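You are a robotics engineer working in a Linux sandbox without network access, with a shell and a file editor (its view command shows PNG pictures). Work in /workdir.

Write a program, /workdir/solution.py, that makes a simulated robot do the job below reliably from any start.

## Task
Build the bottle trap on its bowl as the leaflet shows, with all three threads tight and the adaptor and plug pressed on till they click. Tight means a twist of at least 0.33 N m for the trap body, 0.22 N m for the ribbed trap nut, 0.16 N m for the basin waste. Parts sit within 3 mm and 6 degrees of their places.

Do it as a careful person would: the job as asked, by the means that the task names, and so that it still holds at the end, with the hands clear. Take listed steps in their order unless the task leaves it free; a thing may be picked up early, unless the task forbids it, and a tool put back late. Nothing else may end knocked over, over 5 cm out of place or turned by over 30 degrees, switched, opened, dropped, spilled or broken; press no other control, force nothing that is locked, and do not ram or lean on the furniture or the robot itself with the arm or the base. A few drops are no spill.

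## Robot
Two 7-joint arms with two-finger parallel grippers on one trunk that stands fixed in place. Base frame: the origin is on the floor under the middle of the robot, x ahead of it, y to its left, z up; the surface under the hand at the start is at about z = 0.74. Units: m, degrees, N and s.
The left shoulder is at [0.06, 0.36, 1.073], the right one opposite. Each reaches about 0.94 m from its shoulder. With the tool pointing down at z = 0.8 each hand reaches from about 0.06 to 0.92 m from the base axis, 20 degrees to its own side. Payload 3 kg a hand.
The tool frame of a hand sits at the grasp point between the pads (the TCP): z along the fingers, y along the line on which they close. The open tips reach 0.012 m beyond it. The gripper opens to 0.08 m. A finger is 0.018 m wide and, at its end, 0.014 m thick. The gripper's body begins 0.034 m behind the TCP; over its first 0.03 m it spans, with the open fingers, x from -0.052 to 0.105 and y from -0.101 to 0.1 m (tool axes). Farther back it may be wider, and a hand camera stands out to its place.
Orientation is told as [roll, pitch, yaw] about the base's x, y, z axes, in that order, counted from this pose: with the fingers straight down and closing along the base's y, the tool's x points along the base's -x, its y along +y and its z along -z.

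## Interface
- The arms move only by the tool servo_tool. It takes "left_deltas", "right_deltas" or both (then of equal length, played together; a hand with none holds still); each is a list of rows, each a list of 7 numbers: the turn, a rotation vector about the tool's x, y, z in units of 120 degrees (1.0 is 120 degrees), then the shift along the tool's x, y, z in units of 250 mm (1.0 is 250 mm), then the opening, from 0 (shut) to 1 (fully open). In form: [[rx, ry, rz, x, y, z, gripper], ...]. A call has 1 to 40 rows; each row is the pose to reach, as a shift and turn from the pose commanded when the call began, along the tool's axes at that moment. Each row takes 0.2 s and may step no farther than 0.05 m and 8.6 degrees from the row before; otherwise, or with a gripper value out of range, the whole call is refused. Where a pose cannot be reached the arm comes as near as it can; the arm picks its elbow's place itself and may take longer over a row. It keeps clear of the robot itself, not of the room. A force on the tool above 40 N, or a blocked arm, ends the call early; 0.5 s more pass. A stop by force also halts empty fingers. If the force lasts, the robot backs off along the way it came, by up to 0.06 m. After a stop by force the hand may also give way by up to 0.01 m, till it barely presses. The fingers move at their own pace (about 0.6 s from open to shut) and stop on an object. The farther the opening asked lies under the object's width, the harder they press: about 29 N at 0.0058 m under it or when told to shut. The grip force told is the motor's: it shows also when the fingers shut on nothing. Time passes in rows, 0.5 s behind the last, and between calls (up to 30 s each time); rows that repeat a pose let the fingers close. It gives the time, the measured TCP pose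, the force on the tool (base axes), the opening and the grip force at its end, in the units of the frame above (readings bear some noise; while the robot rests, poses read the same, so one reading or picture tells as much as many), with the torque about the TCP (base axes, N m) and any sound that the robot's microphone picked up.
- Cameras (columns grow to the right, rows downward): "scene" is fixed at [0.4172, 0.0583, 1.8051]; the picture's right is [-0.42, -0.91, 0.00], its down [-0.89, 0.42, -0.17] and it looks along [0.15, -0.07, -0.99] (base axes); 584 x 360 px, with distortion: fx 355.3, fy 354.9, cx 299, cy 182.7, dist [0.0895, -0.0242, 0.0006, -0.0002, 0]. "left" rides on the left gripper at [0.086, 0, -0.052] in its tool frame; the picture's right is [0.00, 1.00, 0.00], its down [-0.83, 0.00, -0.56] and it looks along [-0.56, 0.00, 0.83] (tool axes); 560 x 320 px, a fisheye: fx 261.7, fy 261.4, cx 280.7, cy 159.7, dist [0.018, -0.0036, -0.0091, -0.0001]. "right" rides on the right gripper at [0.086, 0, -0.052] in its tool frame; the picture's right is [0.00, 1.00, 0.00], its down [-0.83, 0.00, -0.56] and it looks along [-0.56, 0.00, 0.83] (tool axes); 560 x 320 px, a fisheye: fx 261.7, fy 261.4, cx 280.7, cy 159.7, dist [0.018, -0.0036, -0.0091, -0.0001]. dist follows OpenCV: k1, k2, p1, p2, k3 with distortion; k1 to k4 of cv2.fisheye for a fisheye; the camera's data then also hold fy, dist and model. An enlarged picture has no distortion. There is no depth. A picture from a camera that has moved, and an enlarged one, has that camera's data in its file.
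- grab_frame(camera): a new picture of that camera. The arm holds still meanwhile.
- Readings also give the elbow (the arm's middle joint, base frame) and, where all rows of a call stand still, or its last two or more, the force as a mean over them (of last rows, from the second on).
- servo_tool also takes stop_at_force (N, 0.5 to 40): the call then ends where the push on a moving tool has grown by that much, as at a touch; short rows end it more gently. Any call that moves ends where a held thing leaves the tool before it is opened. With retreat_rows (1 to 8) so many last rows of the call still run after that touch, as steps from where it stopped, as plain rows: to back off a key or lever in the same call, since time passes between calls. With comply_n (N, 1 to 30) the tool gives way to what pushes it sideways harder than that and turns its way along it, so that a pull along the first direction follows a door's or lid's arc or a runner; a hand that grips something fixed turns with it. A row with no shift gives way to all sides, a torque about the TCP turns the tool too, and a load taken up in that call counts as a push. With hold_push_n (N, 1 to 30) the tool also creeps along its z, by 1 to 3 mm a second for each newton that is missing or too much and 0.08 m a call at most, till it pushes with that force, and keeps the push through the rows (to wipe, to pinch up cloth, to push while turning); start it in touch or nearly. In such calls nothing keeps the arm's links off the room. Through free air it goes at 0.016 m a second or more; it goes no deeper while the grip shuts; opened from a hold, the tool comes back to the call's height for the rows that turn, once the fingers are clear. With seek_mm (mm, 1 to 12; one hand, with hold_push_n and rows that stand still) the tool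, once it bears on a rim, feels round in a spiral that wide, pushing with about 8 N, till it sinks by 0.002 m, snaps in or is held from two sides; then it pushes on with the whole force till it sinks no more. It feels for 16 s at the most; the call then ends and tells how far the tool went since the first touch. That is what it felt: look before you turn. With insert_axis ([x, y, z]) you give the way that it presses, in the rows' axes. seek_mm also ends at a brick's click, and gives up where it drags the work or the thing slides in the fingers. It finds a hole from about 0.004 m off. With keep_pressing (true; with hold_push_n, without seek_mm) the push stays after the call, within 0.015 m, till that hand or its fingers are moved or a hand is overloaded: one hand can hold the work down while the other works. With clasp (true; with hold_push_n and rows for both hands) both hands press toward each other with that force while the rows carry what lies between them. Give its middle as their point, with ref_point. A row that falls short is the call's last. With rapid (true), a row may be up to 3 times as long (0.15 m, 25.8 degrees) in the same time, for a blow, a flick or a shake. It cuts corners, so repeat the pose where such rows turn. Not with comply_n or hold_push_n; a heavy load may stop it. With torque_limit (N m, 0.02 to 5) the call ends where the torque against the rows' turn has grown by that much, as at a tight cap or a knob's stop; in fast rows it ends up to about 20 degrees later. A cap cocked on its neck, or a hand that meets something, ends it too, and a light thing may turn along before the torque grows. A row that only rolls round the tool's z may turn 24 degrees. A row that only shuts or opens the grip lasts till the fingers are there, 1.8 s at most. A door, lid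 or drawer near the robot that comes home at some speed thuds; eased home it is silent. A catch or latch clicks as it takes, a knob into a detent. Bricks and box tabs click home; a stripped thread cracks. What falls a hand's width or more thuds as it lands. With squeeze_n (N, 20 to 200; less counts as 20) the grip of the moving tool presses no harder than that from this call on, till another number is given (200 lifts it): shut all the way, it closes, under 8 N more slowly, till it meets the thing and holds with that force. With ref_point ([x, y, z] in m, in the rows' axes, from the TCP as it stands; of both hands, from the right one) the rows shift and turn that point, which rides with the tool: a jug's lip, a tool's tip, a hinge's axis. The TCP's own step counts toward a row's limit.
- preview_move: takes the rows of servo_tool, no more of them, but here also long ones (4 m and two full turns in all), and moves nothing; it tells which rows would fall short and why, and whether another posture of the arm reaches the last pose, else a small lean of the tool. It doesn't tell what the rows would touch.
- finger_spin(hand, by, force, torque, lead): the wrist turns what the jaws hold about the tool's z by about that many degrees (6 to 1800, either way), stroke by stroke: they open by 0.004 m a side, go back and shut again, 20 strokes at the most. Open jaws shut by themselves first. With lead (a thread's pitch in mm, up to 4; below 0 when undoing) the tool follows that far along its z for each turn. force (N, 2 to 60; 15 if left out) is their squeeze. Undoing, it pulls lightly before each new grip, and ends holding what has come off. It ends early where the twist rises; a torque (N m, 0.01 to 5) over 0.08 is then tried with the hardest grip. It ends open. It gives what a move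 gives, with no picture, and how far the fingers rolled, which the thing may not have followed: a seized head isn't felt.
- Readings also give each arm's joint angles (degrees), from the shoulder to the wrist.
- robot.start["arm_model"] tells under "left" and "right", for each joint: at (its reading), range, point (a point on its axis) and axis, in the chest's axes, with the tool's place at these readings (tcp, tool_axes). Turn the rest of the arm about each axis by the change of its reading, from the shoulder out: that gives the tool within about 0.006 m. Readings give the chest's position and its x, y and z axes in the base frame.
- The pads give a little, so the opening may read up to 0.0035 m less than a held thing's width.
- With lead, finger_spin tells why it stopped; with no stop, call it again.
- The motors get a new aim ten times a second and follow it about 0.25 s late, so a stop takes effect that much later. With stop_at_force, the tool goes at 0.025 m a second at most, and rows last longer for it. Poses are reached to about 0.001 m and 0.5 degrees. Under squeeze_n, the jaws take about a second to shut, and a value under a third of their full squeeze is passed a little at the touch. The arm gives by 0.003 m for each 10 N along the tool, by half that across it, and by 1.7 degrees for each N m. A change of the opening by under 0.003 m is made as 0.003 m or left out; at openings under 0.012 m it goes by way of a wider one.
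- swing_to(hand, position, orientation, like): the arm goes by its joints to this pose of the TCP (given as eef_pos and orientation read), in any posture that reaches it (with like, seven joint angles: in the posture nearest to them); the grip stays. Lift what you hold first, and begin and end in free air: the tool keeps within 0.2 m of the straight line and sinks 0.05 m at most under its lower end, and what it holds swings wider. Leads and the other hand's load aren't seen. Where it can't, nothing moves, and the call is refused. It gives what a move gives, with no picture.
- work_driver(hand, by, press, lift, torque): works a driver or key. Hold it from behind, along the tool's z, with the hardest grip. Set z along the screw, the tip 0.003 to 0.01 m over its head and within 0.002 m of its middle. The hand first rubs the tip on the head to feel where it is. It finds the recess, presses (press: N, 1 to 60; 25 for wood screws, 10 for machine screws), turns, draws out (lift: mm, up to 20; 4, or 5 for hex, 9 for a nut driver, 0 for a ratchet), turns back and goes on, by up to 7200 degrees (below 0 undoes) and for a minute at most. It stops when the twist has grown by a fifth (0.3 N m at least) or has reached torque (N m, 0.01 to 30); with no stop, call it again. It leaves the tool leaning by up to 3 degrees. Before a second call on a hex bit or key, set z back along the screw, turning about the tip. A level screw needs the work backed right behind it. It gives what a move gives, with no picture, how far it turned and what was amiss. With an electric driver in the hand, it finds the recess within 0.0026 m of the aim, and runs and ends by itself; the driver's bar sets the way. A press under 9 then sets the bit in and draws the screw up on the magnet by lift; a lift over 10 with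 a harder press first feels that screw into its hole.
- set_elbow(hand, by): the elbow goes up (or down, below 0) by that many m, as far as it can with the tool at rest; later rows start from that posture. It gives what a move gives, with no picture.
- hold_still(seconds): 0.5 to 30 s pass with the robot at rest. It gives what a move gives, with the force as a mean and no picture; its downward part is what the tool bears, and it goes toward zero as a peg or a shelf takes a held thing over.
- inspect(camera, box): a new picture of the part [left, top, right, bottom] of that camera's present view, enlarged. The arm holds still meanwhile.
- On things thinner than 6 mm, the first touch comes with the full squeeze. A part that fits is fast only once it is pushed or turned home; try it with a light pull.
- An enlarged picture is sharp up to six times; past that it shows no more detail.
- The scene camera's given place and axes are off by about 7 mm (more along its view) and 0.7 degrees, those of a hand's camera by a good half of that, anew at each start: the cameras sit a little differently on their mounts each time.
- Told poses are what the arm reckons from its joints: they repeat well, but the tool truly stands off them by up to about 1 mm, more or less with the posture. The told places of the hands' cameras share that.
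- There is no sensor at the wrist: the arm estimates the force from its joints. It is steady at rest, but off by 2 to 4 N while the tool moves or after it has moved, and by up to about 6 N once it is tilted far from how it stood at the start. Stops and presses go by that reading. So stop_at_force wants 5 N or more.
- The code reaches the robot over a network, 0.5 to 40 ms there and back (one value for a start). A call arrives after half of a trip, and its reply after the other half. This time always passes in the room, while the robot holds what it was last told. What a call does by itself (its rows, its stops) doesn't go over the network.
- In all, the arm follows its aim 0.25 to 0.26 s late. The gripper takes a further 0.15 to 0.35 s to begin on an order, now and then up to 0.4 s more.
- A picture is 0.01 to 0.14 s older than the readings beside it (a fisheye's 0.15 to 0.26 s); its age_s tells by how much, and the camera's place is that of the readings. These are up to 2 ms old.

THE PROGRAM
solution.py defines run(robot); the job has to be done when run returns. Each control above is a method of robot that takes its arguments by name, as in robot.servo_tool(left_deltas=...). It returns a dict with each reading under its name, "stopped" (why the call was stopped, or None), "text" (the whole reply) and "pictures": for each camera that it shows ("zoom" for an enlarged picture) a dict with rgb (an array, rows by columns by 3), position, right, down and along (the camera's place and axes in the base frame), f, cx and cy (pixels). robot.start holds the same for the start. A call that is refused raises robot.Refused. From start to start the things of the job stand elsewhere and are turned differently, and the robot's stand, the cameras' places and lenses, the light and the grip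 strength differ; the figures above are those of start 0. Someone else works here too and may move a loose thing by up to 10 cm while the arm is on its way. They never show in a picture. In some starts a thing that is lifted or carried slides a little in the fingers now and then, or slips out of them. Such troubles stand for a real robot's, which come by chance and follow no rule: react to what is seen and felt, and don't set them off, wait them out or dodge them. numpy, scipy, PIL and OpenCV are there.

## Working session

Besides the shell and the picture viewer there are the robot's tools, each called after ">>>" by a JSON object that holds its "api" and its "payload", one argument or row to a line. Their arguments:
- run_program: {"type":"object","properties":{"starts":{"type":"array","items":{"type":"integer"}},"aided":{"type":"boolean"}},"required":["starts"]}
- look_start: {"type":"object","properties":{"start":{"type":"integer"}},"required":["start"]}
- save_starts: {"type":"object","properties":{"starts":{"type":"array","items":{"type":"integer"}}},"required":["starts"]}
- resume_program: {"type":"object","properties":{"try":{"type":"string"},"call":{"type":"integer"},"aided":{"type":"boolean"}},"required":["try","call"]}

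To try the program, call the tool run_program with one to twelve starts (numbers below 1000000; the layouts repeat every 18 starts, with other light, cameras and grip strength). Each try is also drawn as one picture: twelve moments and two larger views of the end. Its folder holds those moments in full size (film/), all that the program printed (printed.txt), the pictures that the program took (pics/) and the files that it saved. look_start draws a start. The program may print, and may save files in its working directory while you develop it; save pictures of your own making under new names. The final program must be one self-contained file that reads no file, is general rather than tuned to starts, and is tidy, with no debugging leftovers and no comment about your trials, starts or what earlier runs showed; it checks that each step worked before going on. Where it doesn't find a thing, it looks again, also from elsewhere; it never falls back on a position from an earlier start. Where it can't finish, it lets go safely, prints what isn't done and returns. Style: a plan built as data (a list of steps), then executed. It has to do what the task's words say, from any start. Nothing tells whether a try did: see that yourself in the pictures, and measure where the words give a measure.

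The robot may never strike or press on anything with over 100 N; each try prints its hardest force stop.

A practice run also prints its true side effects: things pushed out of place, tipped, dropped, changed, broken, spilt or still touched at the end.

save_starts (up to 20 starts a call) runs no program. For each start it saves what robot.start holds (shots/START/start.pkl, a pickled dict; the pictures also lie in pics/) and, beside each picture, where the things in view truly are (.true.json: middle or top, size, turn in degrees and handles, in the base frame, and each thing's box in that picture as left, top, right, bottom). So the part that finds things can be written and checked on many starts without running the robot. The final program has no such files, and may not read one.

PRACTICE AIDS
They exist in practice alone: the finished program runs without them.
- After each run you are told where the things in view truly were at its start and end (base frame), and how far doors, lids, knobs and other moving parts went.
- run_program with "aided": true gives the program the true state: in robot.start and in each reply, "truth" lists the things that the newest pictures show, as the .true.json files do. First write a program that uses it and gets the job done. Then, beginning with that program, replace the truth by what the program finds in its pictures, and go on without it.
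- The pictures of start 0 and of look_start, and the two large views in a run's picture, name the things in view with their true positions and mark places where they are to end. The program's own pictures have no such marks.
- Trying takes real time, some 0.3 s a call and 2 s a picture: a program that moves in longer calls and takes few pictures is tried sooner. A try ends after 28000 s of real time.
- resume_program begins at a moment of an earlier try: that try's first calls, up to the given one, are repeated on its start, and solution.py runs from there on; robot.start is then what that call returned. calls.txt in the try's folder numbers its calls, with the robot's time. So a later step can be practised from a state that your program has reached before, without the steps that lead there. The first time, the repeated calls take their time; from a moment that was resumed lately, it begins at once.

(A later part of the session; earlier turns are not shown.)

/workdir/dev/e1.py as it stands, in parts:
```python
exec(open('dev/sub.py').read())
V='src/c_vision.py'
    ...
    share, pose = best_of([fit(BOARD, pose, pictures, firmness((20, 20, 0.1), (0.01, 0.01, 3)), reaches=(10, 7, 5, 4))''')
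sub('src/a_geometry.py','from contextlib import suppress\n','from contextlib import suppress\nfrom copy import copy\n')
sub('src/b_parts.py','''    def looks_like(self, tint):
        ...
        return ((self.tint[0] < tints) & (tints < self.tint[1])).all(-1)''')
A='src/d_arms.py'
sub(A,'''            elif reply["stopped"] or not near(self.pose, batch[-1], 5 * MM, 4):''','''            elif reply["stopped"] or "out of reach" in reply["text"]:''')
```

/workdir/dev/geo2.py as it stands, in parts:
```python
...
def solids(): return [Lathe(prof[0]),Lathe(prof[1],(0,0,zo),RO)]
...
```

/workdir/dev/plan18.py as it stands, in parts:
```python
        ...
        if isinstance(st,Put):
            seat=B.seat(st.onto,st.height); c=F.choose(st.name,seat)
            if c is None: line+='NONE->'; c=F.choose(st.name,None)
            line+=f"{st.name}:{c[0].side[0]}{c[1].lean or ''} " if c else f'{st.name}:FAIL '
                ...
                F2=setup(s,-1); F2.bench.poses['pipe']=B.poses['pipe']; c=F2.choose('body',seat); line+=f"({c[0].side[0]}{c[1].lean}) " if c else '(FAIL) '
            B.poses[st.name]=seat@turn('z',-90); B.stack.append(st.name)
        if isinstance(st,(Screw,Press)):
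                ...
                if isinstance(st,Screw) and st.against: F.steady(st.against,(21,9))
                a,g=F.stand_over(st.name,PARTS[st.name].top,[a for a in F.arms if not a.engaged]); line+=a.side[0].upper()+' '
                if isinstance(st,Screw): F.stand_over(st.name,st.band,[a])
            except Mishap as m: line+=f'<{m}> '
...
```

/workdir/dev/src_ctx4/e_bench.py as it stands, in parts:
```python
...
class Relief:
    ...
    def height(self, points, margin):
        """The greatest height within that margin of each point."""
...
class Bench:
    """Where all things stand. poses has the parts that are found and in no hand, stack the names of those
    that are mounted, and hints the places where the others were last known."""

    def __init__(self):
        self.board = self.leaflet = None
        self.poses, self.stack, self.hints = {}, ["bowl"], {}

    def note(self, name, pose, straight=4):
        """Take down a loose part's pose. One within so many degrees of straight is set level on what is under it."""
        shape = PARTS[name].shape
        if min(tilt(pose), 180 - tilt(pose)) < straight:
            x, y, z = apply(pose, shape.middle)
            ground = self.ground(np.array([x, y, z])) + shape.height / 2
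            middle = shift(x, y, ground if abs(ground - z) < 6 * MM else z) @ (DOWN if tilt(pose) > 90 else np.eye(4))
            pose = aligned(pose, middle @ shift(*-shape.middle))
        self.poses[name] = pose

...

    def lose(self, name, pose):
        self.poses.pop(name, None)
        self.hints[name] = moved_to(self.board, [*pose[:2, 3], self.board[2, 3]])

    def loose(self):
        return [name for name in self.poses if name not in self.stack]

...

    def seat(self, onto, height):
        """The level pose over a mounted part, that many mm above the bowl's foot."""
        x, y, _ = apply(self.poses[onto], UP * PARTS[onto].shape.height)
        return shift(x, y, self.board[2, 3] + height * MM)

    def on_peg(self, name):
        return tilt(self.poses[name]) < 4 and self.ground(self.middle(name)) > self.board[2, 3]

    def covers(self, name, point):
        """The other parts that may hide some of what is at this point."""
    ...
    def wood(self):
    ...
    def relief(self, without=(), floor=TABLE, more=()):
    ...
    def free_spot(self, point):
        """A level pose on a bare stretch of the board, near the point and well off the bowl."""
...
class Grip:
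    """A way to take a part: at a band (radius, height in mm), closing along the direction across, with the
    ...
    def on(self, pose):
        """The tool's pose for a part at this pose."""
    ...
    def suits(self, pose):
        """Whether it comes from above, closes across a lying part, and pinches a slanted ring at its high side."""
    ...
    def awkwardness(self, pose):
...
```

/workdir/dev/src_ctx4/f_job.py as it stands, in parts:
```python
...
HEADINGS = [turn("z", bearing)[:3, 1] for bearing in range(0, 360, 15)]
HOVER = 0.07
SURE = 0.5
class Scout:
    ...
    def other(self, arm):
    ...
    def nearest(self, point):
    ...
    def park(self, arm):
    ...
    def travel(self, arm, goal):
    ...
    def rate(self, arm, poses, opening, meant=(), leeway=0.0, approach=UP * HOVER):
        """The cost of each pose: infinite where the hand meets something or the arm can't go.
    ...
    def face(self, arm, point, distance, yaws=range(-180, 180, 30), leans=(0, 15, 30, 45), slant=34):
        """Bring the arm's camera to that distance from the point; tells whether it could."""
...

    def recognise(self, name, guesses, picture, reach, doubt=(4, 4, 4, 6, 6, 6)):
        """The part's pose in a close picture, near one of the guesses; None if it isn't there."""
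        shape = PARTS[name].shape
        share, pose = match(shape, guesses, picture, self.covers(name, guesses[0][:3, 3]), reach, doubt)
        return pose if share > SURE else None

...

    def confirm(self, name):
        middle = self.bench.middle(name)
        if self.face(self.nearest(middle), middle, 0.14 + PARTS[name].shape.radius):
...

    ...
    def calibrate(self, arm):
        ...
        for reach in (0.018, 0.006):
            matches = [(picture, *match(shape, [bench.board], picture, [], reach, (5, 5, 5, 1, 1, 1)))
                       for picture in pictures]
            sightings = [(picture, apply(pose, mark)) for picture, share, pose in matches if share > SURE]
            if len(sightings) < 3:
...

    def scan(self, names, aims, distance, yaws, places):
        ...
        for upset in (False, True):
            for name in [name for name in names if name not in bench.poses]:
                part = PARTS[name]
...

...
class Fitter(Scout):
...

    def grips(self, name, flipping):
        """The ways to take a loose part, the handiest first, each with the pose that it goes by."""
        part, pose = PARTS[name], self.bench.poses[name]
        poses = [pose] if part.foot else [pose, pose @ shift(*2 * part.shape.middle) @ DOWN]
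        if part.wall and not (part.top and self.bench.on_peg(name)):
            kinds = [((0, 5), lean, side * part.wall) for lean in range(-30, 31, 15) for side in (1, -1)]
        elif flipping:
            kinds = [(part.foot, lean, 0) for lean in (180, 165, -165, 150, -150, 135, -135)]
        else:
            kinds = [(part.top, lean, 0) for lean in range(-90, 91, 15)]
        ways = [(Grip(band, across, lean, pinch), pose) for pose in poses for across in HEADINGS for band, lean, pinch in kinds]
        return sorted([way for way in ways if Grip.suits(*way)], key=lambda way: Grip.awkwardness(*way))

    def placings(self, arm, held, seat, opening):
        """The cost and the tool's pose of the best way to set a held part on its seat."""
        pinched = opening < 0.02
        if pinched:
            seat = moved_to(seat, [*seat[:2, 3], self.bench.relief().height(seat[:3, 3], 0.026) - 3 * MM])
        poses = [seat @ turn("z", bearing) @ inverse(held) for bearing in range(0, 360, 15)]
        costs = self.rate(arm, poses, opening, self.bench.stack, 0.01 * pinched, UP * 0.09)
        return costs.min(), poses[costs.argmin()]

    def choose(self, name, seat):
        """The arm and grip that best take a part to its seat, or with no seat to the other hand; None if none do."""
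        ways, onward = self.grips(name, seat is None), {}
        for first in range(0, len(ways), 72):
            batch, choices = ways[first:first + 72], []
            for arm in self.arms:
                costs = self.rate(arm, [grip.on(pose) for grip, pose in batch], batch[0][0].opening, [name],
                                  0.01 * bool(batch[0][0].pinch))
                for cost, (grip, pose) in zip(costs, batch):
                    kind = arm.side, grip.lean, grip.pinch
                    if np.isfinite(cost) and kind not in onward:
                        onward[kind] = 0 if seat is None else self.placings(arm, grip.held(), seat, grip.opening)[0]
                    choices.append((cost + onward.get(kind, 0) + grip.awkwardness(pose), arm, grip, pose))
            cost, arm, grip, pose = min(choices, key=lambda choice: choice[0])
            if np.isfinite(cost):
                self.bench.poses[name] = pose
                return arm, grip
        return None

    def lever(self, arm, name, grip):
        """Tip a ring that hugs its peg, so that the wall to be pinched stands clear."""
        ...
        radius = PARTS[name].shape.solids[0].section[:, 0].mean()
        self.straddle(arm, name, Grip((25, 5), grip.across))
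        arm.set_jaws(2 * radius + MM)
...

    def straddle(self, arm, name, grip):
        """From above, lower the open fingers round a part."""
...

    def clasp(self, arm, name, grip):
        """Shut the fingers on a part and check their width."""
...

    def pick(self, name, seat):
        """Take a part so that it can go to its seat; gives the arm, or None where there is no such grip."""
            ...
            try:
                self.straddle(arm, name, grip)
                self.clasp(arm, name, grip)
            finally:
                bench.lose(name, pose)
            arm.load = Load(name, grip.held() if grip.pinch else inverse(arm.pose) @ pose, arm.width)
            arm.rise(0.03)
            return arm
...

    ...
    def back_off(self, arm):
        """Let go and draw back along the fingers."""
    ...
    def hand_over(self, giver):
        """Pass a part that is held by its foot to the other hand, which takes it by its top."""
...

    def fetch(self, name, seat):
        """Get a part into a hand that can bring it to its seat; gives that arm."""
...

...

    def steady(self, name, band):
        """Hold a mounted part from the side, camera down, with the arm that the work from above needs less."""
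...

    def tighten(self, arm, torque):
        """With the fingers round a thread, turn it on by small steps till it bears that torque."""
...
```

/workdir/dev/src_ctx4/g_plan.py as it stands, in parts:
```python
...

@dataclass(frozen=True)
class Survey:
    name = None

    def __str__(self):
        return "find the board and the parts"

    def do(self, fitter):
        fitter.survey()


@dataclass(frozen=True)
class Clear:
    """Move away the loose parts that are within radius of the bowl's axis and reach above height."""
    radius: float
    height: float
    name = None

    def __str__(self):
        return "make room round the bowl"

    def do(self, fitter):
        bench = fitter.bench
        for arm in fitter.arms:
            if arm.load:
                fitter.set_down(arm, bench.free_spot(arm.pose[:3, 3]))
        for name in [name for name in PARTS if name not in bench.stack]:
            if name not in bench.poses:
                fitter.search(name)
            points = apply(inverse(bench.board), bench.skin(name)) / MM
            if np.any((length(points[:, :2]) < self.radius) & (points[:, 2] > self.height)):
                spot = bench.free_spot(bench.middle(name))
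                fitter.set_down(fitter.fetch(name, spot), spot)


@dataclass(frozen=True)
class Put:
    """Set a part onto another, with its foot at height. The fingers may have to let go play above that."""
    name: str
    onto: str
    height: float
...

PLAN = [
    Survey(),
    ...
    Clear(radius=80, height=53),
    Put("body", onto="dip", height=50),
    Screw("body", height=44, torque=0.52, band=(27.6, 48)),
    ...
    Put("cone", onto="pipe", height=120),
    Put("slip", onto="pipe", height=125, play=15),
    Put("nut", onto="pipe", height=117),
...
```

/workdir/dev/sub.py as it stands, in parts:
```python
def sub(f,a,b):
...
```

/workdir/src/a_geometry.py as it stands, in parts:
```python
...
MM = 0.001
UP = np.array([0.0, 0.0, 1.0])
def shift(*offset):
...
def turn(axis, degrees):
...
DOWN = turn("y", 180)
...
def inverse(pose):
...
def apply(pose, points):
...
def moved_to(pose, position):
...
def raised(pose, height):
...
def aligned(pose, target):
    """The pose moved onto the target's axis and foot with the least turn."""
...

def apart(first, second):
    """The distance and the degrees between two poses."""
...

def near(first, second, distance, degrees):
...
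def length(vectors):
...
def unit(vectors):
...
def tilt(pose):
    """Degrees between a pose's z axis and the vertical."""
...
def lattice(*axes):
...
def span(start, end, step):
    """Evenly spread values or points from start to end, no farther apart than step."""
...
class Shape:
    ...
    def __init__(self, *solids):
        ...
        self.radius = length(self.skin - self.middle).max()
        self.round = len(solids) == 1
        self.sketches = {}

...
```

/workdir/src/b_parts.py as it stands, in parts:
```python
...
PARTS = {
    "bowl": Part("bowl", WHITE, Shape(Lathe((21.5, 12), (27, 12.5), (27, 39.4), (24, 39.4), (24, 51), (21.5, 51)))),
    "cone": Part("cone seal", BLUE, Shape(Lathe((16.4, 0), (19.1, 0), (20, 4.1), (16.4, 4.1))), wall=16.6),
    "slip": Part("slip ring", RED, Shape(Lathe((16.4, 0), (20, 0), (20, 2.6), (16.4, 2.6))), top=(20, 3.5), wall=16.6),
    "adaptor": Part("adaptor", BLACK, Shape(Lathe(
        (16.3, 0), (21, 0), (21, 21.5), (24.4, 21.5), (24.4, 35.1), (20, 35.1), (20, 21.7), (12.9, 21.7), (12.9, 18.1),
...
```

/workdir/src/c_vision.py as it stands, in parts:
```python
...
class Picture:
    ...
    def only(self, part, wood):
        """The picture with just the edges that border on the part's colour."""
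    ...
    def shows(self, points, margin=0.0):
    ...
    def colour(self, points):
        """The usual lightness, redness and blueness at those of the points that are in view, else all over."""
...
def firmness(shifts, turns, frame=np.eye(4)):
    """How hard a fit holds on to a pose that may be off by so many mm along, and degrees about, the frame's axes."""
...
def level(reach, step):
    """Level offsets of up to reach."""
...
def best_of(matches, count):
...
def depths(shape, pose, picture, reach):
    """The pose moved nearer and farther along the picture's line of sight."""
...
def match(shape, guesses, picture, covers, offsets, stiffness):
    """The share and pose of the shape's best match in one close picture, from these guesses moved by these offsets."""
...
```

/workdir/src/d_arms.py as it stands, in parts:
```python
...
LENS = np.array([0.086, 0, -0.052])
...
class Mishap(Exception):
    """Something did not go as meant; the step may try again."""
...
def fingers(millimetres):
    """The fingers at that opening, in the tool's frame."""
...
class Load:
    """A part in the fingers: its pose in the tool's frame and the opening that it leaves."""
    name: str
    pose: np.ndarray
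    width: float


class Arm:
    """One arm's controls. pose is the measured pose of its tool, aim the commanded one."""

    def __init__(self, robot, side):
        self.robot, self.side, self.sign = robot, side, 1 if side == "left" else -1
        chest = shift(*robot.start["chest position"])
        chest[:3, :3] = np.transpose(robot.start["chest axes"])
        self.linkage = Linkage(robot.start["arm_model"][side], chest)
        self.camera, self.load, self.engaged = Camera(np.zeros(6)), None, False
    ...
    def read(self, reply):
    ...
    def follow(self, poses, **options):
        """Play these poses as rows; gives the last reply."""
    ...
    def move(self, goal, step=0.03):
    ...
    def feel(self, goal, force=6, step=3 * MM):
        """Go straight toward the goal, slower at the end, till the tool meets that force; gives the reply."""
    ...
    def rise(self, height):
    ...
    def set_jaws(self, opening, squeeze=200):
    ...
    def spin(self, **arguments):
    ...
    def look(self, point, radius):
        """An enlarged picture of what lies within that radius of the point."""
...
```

```bash
cd /workdir && cat > dev/e2.py <<'E'
exec(open('dev/sub.py').read())
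def between(f,a,b,new):
    s=open(f).read(); i=s.index(a); j=s.index(b,i+1) if b else len(s); open(f,'w').write(s[:i]+new+s[j:])
B='src/e_bench.py'; J='src/f_job.py'; G='src/g_plan.py'
sub('src/a_geometry.py','''def apart(first''','''def upright(pose, point):
    """The pose set straight up about a point of its own."""
    return aligned(pose, shift(*apply(pose, point) - point))


def apart(first''')
sub('src/a_geometry.py','''        self.round = len(solids) == 1
''','''        self.round = len(solids) == 1
''')
sub(B,'''    """Where all things stand. poses has the parts that are found and in no hand, stack the names of those
    that are mounted, and hints the places where the others were last known."""''','''    """Where all things stand. poses has the parts that are found and in no hand, and hints the places where
    the others were last known. stack names the parts that are mounted, clicked those that have snapped home."""''')
sub(B,'''self.poses, self.stack, self.hints = {}, ["bowl"], {}''','''self.poses, self.hints, self.stack, self.clicked = {}, {}, {"bowl"}, set()''')
between(B,'    def lose(','    def loose(','''    def mount(self, name):
        self.poses[name] = upright(self.poses[name], PARTS[name].shape.middle)
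        self.stack.add(name)

    def lose(self, name, pose):
        self.poses.pop(name, None)
        self.stack.discard(name)
        self.hints[name] = moved_to(self.board, [*pose[:2, 3], self.board[2, 3]])

''')
between(B,'    def seat(','    def on_peg(','''    def height(self, name):
        """How high a part's foot is above the bowl's, in mm."""
        return (self.poses[name] - self.board)[2, 3] / MM

    def seat(self, onto, height):
        """The level pose over a mounted part, that many mm above the bowl's foot."""
        return moved_to(self.board, [*self.poses[onto][:2, 3], self.board[2, 3] + height * MM])

    def on_trap(self, pose, reach=0.02):
        return pose is not None and length((pose - self.board)[:2, 3]) < reach

''')
between(J,'    def recognise(','    def confirm(','''    def recognise(self, name, guesses, picture, offsets, stiffness):
        """The share and pose of a part's best match in a close picture. A ring must be of its colour."""
        part = PARTS[name]
        picture = picture.only(part, self.bench.wood()) if part.wall else picture
        return match(part.shape, guesses, picture, self.covers(name, guesses[0][:3, 3]), offsets, stiffness)

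    def spot(self, arm, name, known, reach):
        """Look at a part from close by; gives its pose, or None if it isn't within reach of the known one."""
        shape = PARTS[name].shape
        picture = arm.look(apply(known, shape.middle), shape.radius + reach + 8 * MM)
        share, pose = self.recognise(name, depths(shape, known, picture, reach), picture, level(reach, 1.5 * MM), firmness(4, 6))
        return pose if share > SURE else None

    def look_again(self, arm, name):
        """Bring a loose part's pose up to date; tells whether it is about where it was."""
        bench, known = self.bench, self.bench.poses[name]
        pose = self.spot(arm, name, known, 0.012)
        if pose is None:
            bench.lose(name, known)
            return False
        bench.note(name, pose)
        return near(known, bench.poses[name], 0.012, 12)

''')
sub(J,'''            matches = [(picture, *match(shape, [bench.board], picture, [], reach, (5, 5, 5, 1, 1, 1)))
                       for picture in pictures]''','''            matches = [(picture, *match(shape, depths(shape, bench.board, picture, reach), picture, [],
                                        level(reach, 1.5 * MM), firmness(5, 1))) for picture in pictures]''')
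between(J,'    def grips(','    def lever(','''    def grips(self, name, flipping):
        """The ways to take a loose part, the handiest first, each with the pose that it goes by."""
        part, pose = PARTS[name], self.bench.poses[name]
        poses = [pose] if part.foot else [pose, pose @ shift(*2 * part.shape.middle) @ DOWN]
        if part.wall and not (part.top and tilt(pose) < 4):
            kinds = [((0, 5), lean, side * part.wall) for lean in (0, 15, 30) for side in (1, -1)]
        elif flipping:
            kinds = [(part.foot, lean, 0) for lean in (180, 165, -165, 150, -150, 135, -135)]
        else:
            kinds = [(part.top, lean, 0) for lean in ((0, 15, 30) if part.wall else range(-90, 91, 15))]
        ways = [(Grip(band, across, lean, pinch), pose) for pose in poses for across in HEADINGS for band, lean, pinch in kinds]
        return sorted([way for way in ways if Grip.suits(*way)], key=lambda way: Grip.awkwardness(*way))

    def keyed(self, name, seat):
        """Whether it matters which way a part points on this seat."""
        return not PARTS[name].shape.round and self.bench.on_trap(seat)

    def placings(self, arm, name, held, seat, opening):
        """The cost and the tool's pose of the best way to set a held part on its seat."""
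        pinched = opening < 0.02
        if pinched:
            seat = moved_to(seat, [*seat[:2, 3], self.bench.relief().height(seat[:3, 3], 0.026) - 3 * MM])
        poses = [seat @ turn("z", bearing) @ inverse(held) for bearing in range(0, 360, 360 if self.keyed(name, seat) else 15)]
        costs = self.rate(arm, poses, opening, self.bench.stack, 0.01 * pinched, UP * 0.09)
        return costs.min(), poses[costs.argmin()]

    def choose(self, name, seat):
        """The arm and grip that best take a part to its seat, or with no seat to the other hand; None if none do."""
        ways, onward = self.grips(name, seat is None), {}
        for first in range(0, len(ways), 72):
            batch, choices = ways[first:first + 72], []
            for arm in self.arms:
                costs = self.rate(arm, [grip.on(pose) for grip, pose in batch], batch[0][0].opening, [name],
                                  0.01 * bool(batch[0][0].pinch))
                for cost, (grip, pose) in zip(costs, batch):
                    kind = arm.side, grip.lean, grip.pinch, self.keyed(name, seat) and tuple(grip.across)
                    if np.isfinite(cost) and seat is not None and kind not in onward:
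                        onward[kind] = self.placings(arm, name, inverse(grip.on(pose)) @ pose if kind[3] else grip.held(),
                                                     seat, grip.opening)[0]
                    choices.append((cost + onward.get(kind, 0) + grip.awkwardness(pose), arm, grip, pose))
            cost, arm, grip, pose = min(choices, key=lambda choice: choice[0])
            if np.isfinite(cost):
                self.bench.poses[name] = pose
                return arm, grip
        return None

''')
sub(J,'self.straddle(arm, name, Grip((25, 5), grip.across))','self.straddle(arm, name, pose, Grip((25, 5), grip.across))')
between(J,'    def straddle(','    def clasp(','''    def straddle(self, arm, name, pose, grip):
        """From above, lower the open fingers round a part at this pose, or till they stand on what it lies on."""
        goal = grip.on(pose)
        arm.set_jaws(grip.opening)
        arm.move(raised(goal, 0.045))
        for _ in range(2):
            reply = arm.feel(goal, 5 if grip.pinch else 7)
            if arm.pose[2, 3] - goal[2, 3] < (9 if PARTS[name].wall else 2.5) * MM:
                if PARTS[name].wall and reply["stopped"]:
                    arm.follow([raised(arm.aim, -MM)])
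                return
        arm.rise(0.05)
        raise Mishap(f"the fingers met something on their way to the {PARTS[name].title}")

''')
sub(J,'''                self.straddle(arm, name, grip)
                self.clasp(arm, name, grip)
            finally:
                bench.lose(name, pose)
            arm.load = Load(name, grip.held() if grip.pinch else inverse(arm.pose) @ pose, arm.width)
''','''                self.straddle(arm, name, pose, grip)
                self.clasp(arm, name, grip)
            finally:
                bench.lose(name, pose)
            arm.load = Load(name, inverse(arm.pose) @ pose, arm.width)
''')
sub(J,'''        shape = PARTS[name].shape
        seen = self.recognise(name, [pose], arm.look(apply(pose, shape.middle), shape.radius + 0.015), 6 * MM)
''','''        seen = self.spot(arm, name, pose, 6 * MM)
''')
between(J,'    def fetch(','    def steady(','''    def carrier(self):
        return next((arm for arm in self.arms if arm.load), None)

    def fetch(self, name, seat):
        """Get a part into a hand that can bring it to its seat; gives that arm.

        One that lies upside down goes from hand to hand. One that can't go there at once is first stood nearby."""
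        for _ in range(3):
            arm = self.carrier() or self.pick(name, seat)
            if arm is None and PARTS[name].foot and tilt(self.bench.poses[name]) > 120:
                arm = self.pick(name, None)
            spot = self.bench.free_spot(apply(self.bench.board, np.array([-0.15, 0, 0])))
            arm = arm or self.pick(name, spot) or (PARTS[name].foot and self.pick(name, None))
            if not arm:
                break
            if arm.load.pose[2, 2] > 0.5:
                arm = self.hand_over(arm)
            if np.isfinite(self.placings(arm, name, arm.load.pose, seat, arm.load.opening)[0]):
                return arm
            self.set_down(arm, spot)
        raise Mishap(f"there is no way to take the {PARTS[name].title}")

    def look_in_hand(self, arm, picture):
        """Find how the part sits in the fingers. It counts as unmoved unless the picture clearly says otherwise."""
        load, held, pivot = arm.load, arm.pose @ arm.load.pose, arm.pose @ shift(0, 0, 4 * MM)
        guesses = [pivot @ turn("xy", (roll, pitch)) @ inverse(pivot) @ held for pitch in (0, -8, 8, -16, 16, -28, 28)
                   for roll in ((0, -8, 8, -16, 16, -24, 24) if load.pinched else (0,))]
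        slides = lattice(span(-0.01, 0.01, MM), span(-2 * MM, 2 * MM, MM) if load.pinched else [0], span(-0.01, 0.01, MM))
        matches = [self.recognise(load.name, guesses, picture, slides @ arm.pose[:3, :3].T,
                                  firmness(3, 6) if load.pinched else firmness((3, 0.5, 3), (2, 6, 2), arm.pose))]
        if not load.pinched:
            share, pose = self.recognise(load.name, [held], picture, np.zeros((1, 3)), firmness(0.4, 1))
            matches.append((share + 0.1, pose))
        share, pose = best_of(matches, 1)[0]
        if share > SURE:
            load.pose = inverse(arm.pose) @ pose

    def take_aim(self, arm, seat, onto):
        """Look at the held part and at the one that it goes onto; gives the seat and whether it was seen."""
        bench, held = self.bench, arm.pose @ arm.load.pose
        top = apply(held, UP * PARTS[arm.load.name].shape.height)
        mouth = apply(bench.poses[onto], UP * PARTS[onto].shape.height) if onto else held[:3, 3]
        picture = arm.look((top + mouth) / 2 - 0.005 * UP, length(top - mouth) / 2 + 0.035)
        self.look_in_hand(arm, picture)
        if not onto or not picture.shows(mouth, 0.018):
            return seat, not onto
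        share, pose = self.recognise(onto, [bench.poses[onto]], picture, level(4 * MM, MM), firmness((3, 3, 0.2), (0.5, 0.5, 2)))
        if share < 0.7 * SURE:
            return seat, False
        x, y, _ = apply(pose, UP * PARTS[onto].shape.height)
        bench.poses[onto] = moved_to(bench.poses[onto], [x, y, bench.poses[onto][2, 3]])
        return moved_to(seat, [x, y, seat[2, 3]]), True

    def lower(self, arm, goal, enough):
        """Feel the tool down toward the goal till it is low enough; where the part catches, try a little aside."""
        for _ in range(2):
            arm.feel(goal, 6)
            if arm.pose[2, 3] < enough:
                return
        sight = unit((arm.pose[:3, :3] @ LENS) * [1, 1, 0])
        for bearing in (0, 180, 90, -90):
            aside = shift(*apply(turn("z", bearing), 1.6 * MM * sight)) @ goal
            arm.move(moved_to(aside, [*aside[:2, 3], arm.pose[2, 3] + 4 * MM]), 2 * MM)
            arm.feel(aside, 6)
            if arm.pose[2, 3] < enough:
                return
        arm.rise(0.03)
        raise Mishap(f"the {PARTS[arm.load.name].title} caught on its way down")

    def set_down(self, arm, seat, onto=None):
        """Lower the held part onto its seat, aiming at the part that it goes onto, and let go.
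        A ring is let go as soon as the fingers meet something, and slides the rest of the way."""
        bench, load = self.bench, arm.load
        mouth = bench.top(bench.stack) if onto else seat[2, 3]

        def carrying(foot):
            place = moved_to(seat, [*seat[:2, 3], foot])
            return (place if self.keyed(load.name, seat) else aligned(arm.pose @ load.pose, place)) @ inverse(load.pose)

        for _ in range(3):
            cost, planned = self.placings(arm, load.name, load.pose, seat, load.opening)
            if np.isinf(cost):
                raise Mishap(f"the {PARTS[load.name].title} can't be set down as it is held")
            self.travel(arm, raised(planned, mouth + 0.04 - (planned @ load.pose)[2, 3]))
            seat, aimed = self.take_aim(arm, seat, onto)
            if apart(carrying(mouth), planned)[1] < 8:
                break
        arm.move(carrying(mouth + 0.01), 0.015)
        if not aimed:
            seat, _ = self.take_aim(arm, seat, onto)
            arm.move(carrying(mouth + 0.008))
        if PARTS[load.name].wall:
            arm.feel(carrying(max(seat[2, 3], mouth - 0.012) - MM), 5)
        else:
            self.lower(arm, carrying(seat[2, 3] - 3 * MM), carrying(seat[2, 3] + 3.5 * MM)[2, 3])
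        bench.poses[load.name] = aligned(arm.pose @ load.pose, seat)
        arm.set_jaws(load.opening)
        arm.rise(max(0.03, mouth + 0.03 - arm.aim[2, 3]))

    def examine(self, arm, name, seat):
        """Bring the pose of a part on the trap up to date: it may be on this seat, below it or stuck above it."""
        bench, shape = self.bench, PARTS[name].shape
        rim = max(bench.top(bench.stack - {name}) - seat[2, 3], 0)
        guesses = [raised(seat, rise) @ turn("z", yaw) for rise in sorted(span(-0.012, rim + 0.008, 3 * MM), key=abs)
                   for yaw in range(0, 360, 360 if shape.round else 10)]
        guesses += [raised(seat, rim - 0.3 * MM * slant) @ turn("z", yaw) @ turn("y", slant)
                    for yaw in range(0, 360, 30) for slant in (8, 16, 26) if shape.round]
        point = apply(seat, UP * max(shape.height - 0.02, rim / 2))
        for yaws in (range(-180, 180, 30), (50, 80), (-50, -80)):
            if self.face(arm, point, 0.17, yaws):
                share, pose = self.recognise(name, guesses, arm.look(point, 0.04 + shape.radius / 2),
                                             level(4.5 * MM, 1.5 * MM), firmness(4, 6))
                if share > SURE:
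                    bench.poses[name] = pose
                    if name in bench.stack:
                        bench.mount(name)
                    return
        if name in bench.poses:
            bench.lose(name, seat)
        raise Mishap(f"the {PARTS[name].title} is not on the trap")

    def stand_over(self, name, pose, band, arms, headings=HEADINGS):
        """Bring the handiest arm over a part on the trap; gives the arm and its grip."""
        grips = [Grip(band, across) for across in headings]
        costs = np.array([self.rate(arm, [grip.on(pose) for grip in grips], grips[0].opening, self.bench.stack | {name})
                          for arm in arms])
        if np.isinf(costs.min()):
            raise Mishap(f"no hand can get over the {PARTS[name].title}")
        which, how = np.unravel_index(costs.argmin(), costs.shape)
        self.travel(arms[which], raised(grips[how].on(pose), HOVER))
        return arms[which], grips[how]

    def push(self, arm, name, axis, grip, opening, depth, force):
        """Set the fingertips on a part's top, that far apart about an upright axis, and press them down
        by depth or to that force; gives the reply."""
        touch = replace(grip, band=(0, 8)).on(moved_to(axis, [*axis[:2, 3], self.bench.top([name])]))
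        arm.move(raised(touch, 0.02), 0.015)
        arm.set_jaws(opening)
        arm.move(raised(touch, 0.004))
        reply = arm.feel(raised(touch, -depth), force, 1.2 * MM)
        arm.move(raised(touch, 0.05), 0.015)
        return reply

    def settle(self, name, seat):
        """Centre a ring that sticks above its seat with the jaws, from two sides, and push it down."""
        pose, radii = self.bench.poses[name], PARTS[name].shape.solids[0].section[:, 0]
        centred, arms = moved_to(seat, [*seat[:2, 3], pose[2, 3]]), self.arms
        downhill = np.degrees(np.arctan2(pose[1, 2], pose[0, 2]))
        for bearing in (downhill + 90, downhill):
            across = turn("z", bearing)[:3, 0]
            arm, grip = self.stand_over(name, centred, (radii.max() / MM, 5), arms, [across, -across])
            self.straddle(arm, name, centred, grip)
            arm.set_jaws(2 * radii.max() + MM)
            arm.set_jaws(grip.opening)
            arms = [arm]
        self.push(arm, name, seat, grip, 2 * radii.min() + 2.5 * MM, self.bench.top([name]) - seat[2, 3], 8)

''')
sub('src/d_arms.py','''    pose: np.ndarray
    width: float
''','''    pose: np.ndarray
    width: float

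    @property
    def pinched(self):
        return self.width < 0.01

    @property
    def opening(self):
        """The opening that lets it go."""
        return 0.012 if self.pinched else self.width + 0.016
''')
between(G,'        for arm in fitter.arms:\n            if arm.load:','        for name in [name for','''        if fitter.carrier():
            fitter.set_down(fitter.carrier(), bench.free_spot(fitter.carrier().pose[:3, 3]))
''')
between(G,'@dataclass(frozen=True)\nclass Put:','PLAN = [','''@dataclass(frozen=True)
class Put:
    """Set a part onto another, with its foot at height. A part that isn't round points that many degrees left of ahead."""
    name: str
    onto: str
    height: float
    bearing: float = 0

    def __str__(self):
        return f"put the {PARTS[self.name].title} onto the {PARTS[self.onto].title}"

    def seat(self, bench):
        return bench.seat(self.onto, self.height) @ turn("z", self.bearing)

    def sits(self, bench):
        pose, seat, above = bench.poses[self.name], self.seat(bench), bench.height(self.name) - self.height
        pointing = PARTS[self.name].shape.round or above < -3 or apart(aligned(pose, seat), seat)[1] < 3
        return above < 3.5 and tilt(pose) < 7 and length((pose - seat)[:2, 3]) < 3.5 * MM and pointing

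    def do(self, fitter):
        bench, name, ring = fitter.bench, self.name, PARTS[self.name].wall
        if name not in bench.poses and not fitter.carrier() and bench.on_trap(bench.hints.get(name), 0.06):
            with suppress(Mishap):
                fitter.examine(fitter.nearest(bench.board[:3, 3]), name, self.seat(bench))
        if not (bench.on_trap(bench.poses.get(name)) and (ring or self.sits(bench))):
            arm = fitter.fetch(name, self.seat(bench))
            fitter.set_down(arm, self.seat(bench), self.onto)
            fitter.examine(arm, name, self.seat(bench))
        if ring and not self.sits(bench):
            fitter.examine(fitter.settle(name, self.seat(bench)), name, self.seat(bench))
        if not self.sits(bench):
            raise Mishap(f"the {PARTS[name].title} does not sit right")
        bench.mount(name)


@dataclass(frozen=True)
class Screw:
    """Turn a part down to height, then tighten it to torque (N m), taking it at band.
    The other hand holds the part that is named in against."""
    name: str
    height: float
    torque: float
    band: tuple
    against: str = None

    def __str__(self):
        return f"screw the {PARTS[self.name].title} tight"

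    def do(self, fitter):
        bench, name, part = fitter.bench, self.name, PARTS[self.name]
        if self.against:
            fitter.steady(self.against, (21, 9))
        for _ in range(4):
            arm, grip = fitter.stand_over(name, bench.poses[name], part.top, [arm for arm in fitter.arms if not arm.engaged])
            fitter.examine(arm, name, bench.poses[name])
            fitter.straddle(arm, name, bench.poses[name], grip)
            arm.spin(by=1500, force=15, torque=0.8 * self.torque, lead=2.5)
            arm.rise(0.05)
            fitter.examine(arm, name, bench.poses[name])
            if bench.height(name) > self.height + 2.5:
                continue
            pose = bench.poses[name]
            arm, grip = fitter.stand_over(name, pose, self.band, [arm], HEADINGS if part.shape.round else [pose[:3, 1], -pose[:3, 1]])
            fitter.straddle(arm, name, pose, grip)
            fitter.clasp(arm, name, grip)
            tight = fitter.tighten(arm, self.torque)
            arm.set_jaws(grip.opening)
            arm.rise(HOVER)
            if tight:
                if self.against:
                    fitter.park(arm)
                    fitter.back_off(fitter.other(arm))
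                return
        raise Mishap(f"the {part.title} does not get tight")


@dataclass(frozen=True)
class Press:
    """Push a part down to height till it clicks, with the fingertips that many mm apart."""
    name: str
    height: float
    opening: float

    def __str__(self):
        return f"press the {PARTS[self.name].title} on till it clicks"

    def do(self, fitter):
        bench, name = fitter.bench, self.name
        arm, grip = fitter.stand_over(name, bench.poses[name], PARTS[name].top, fitter.arms)
        fitter.examine(arm, name, bench.poses[name])
        depth = (bench.height(name) - self.height + 22) * MM
        if "snap" in fitter.push(arm, name, bench.poses[name], grip, self.opening * MM, depth, 33)["text"]:
            bench.clicked.add(name)
        fitter.examine(arm, name, bench.poses[name])
        if name not in bench.clicked or bench.height(name) > self.height + 2.5:
            raise Mishap(f"the {PARTS[name].title} did not click home")


''')
sub(J,'''self.bench.top([name]) - seat[2, 3], 8)
''','''self.bench.top([name]) - seat[2, 3], 8)
        return arm
''')
sub(J,'''and push it down."""
        pose, radii''','''and push it down; gives the arm."""
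        pose, radii''')
sub(G,'Put("body", onto="dip", height=50)','Put("body", onto="dip", height=50, bearing=102)')
sub(G,', play=15','')
E
python3 dev/e2.py && ./build.sh && sed -i 's/B.stack.append(st.name)/B.stack.add(st.name)/; s/F.stand_over(st.name,PARTS/F.stand_over(st.name,B.poses[st.name],PARTS/; s/F.stand_over(st.name,st.band/F.stand_over(st.name,B.poses[st.name],st.band/; s/seat=B.seat(st.onto,st.height)/seat=st.seat(B)/; s/c=F.choose(st.name,None)/c=F.choose(st.name,B.free_spot(B.board[:3,3]-[.15,0,0]))/; s/B.poses\[st.name\]=seat@turn(.z.,-90)/B.poses[st.name]=seat/' dev/plan18.py && (python3 dev/plan18.py 0 1 2 3 4 5 6 7 8 > /tmp/p1 2>&1 & python3 dev/plan18.py 9 10 11 12 13 14 15 16 17 > /tmp/p2 2>&1; wait; cat /tmp/p1 /tmp/p2)
```

```text
1637 solution.py
0: seal:l dip:l body:r-45 (FAIL) L pipe:l cone:l slip:l nut:r L adaptor:r L waste:l hold:l-90 R plug:l L  20s
1: seal:r dip:l body:r-30 (r-30) L pipe:l cone:l slip:l nut:r L adaptor:l L waste:l hold:l-90 R plug:l R  21s
2: seal:r dip:l NONE->body:r60 (r-45) L pipe:l cone:l slip:l nut:l L adaptor:r L waste:l hold:l-90 R plug:l L  22s
3: seal:r NONE->dip:FAIL [clear pipe ('l', 0) [-0.02 -0.16]] NONE->body:FAIL (r-45) R pipe:l cone:l slip:l nut:r R adaptor:r R waste:l hold:l-90 R plug:l15 R  23s
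4: seal:r dip:l body:r-30 (l-45) R pipe:r cone:l slip:r nut:r-30 R adaptor:r15 R waste:r hold:l-90 R plug:l R  21s
5: seal:l dip:r body:r-45 (FAIL) R pipe:l cone:r slip:l nut:r R adaptor:r R waste:l hold:l-90 R plug:l R  19s
6: seal:r dip:l [clear pipe ('r', 0) [-0.13  0.1 ]] body:r-30 (r-45) R pipe:r cone:l slip:l nut:r R adaptor:l R waste:l hold:l-90 R plug:l R  24s
7: seal:l dip:r-15 [clear pipe ('l', 0) [-0.1   0.14]] NONE->body:r60 (FAIL) L pipe:l cone:r slip:l nut:r15 L adaptor:r L waste:l hold:l-90 R plug:l L  22s
8: seal:r dip:r body:r-45 (FAIL) R pipe:r cone:r slip:r15 nut:r-15 R adaptor:r R waste:r hold:l-75 R plug:l-30 R  20s
9: seal:r dip:l body:l60 (r-45) R pipe:r cone:l slip:l nut:r R adaptor:r R waste:l hold:l-90 R plug:r R  23s
10: seal:r dip:l NONE->body:r75 (r-45) R pipe:r cone:r slip:l nut:l R adaptor:r R waste:l hold:l-90 R plug:l R  22s
11: seal:r dip:r body:r-30 (FAIL) R pipe:r cone:r slip:l nut:r R adaptor:r R waste:l-15 hold:l-90 R plug:l-15 R  20s
12: seal:l dip:r body:r-30 (FAIL) R pipe:l cone:l slip:l nut:l-30 R adaptor:r R waste:l hold:l-90 R plug:l R  19s
13: seal:r dip:r body:r-30 (r-45) R pipe:l cone:l slip:r nut:l R adaptor:r R waste:l hold:l-90 R plug:r R  20s
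14: seal:r dip:l [clear pipe ('l', 0) [-0.04  0.17]] body:l60 (r-60) R pipe:l cone:l slip:l nut:r R adaptor:r R waste:l hold:l-90 R plug:r R  23s
15: seal:l dip:r body:r-45 (FAIL) L pipe:l cone:l slip:l nut:r-30 L adaptor:r R waste:l hold:l-90 R plug:l R  19s
16: seal:l dip:r [clear pipe ('l', 0) [-0.14  0.09]] body:r-45 (FAIL) R pipe:r cone:r slip:l nut:r R adaptor:r R waste:l-15 hold:l-75 R plug:l-15 R  22s
17: seal:r dip:l body:r-30 (r-45) L pipe:l cone:l slip:l nut:r L adaptor:l L waste:l hold:l-90 R plug:l L  22s
```

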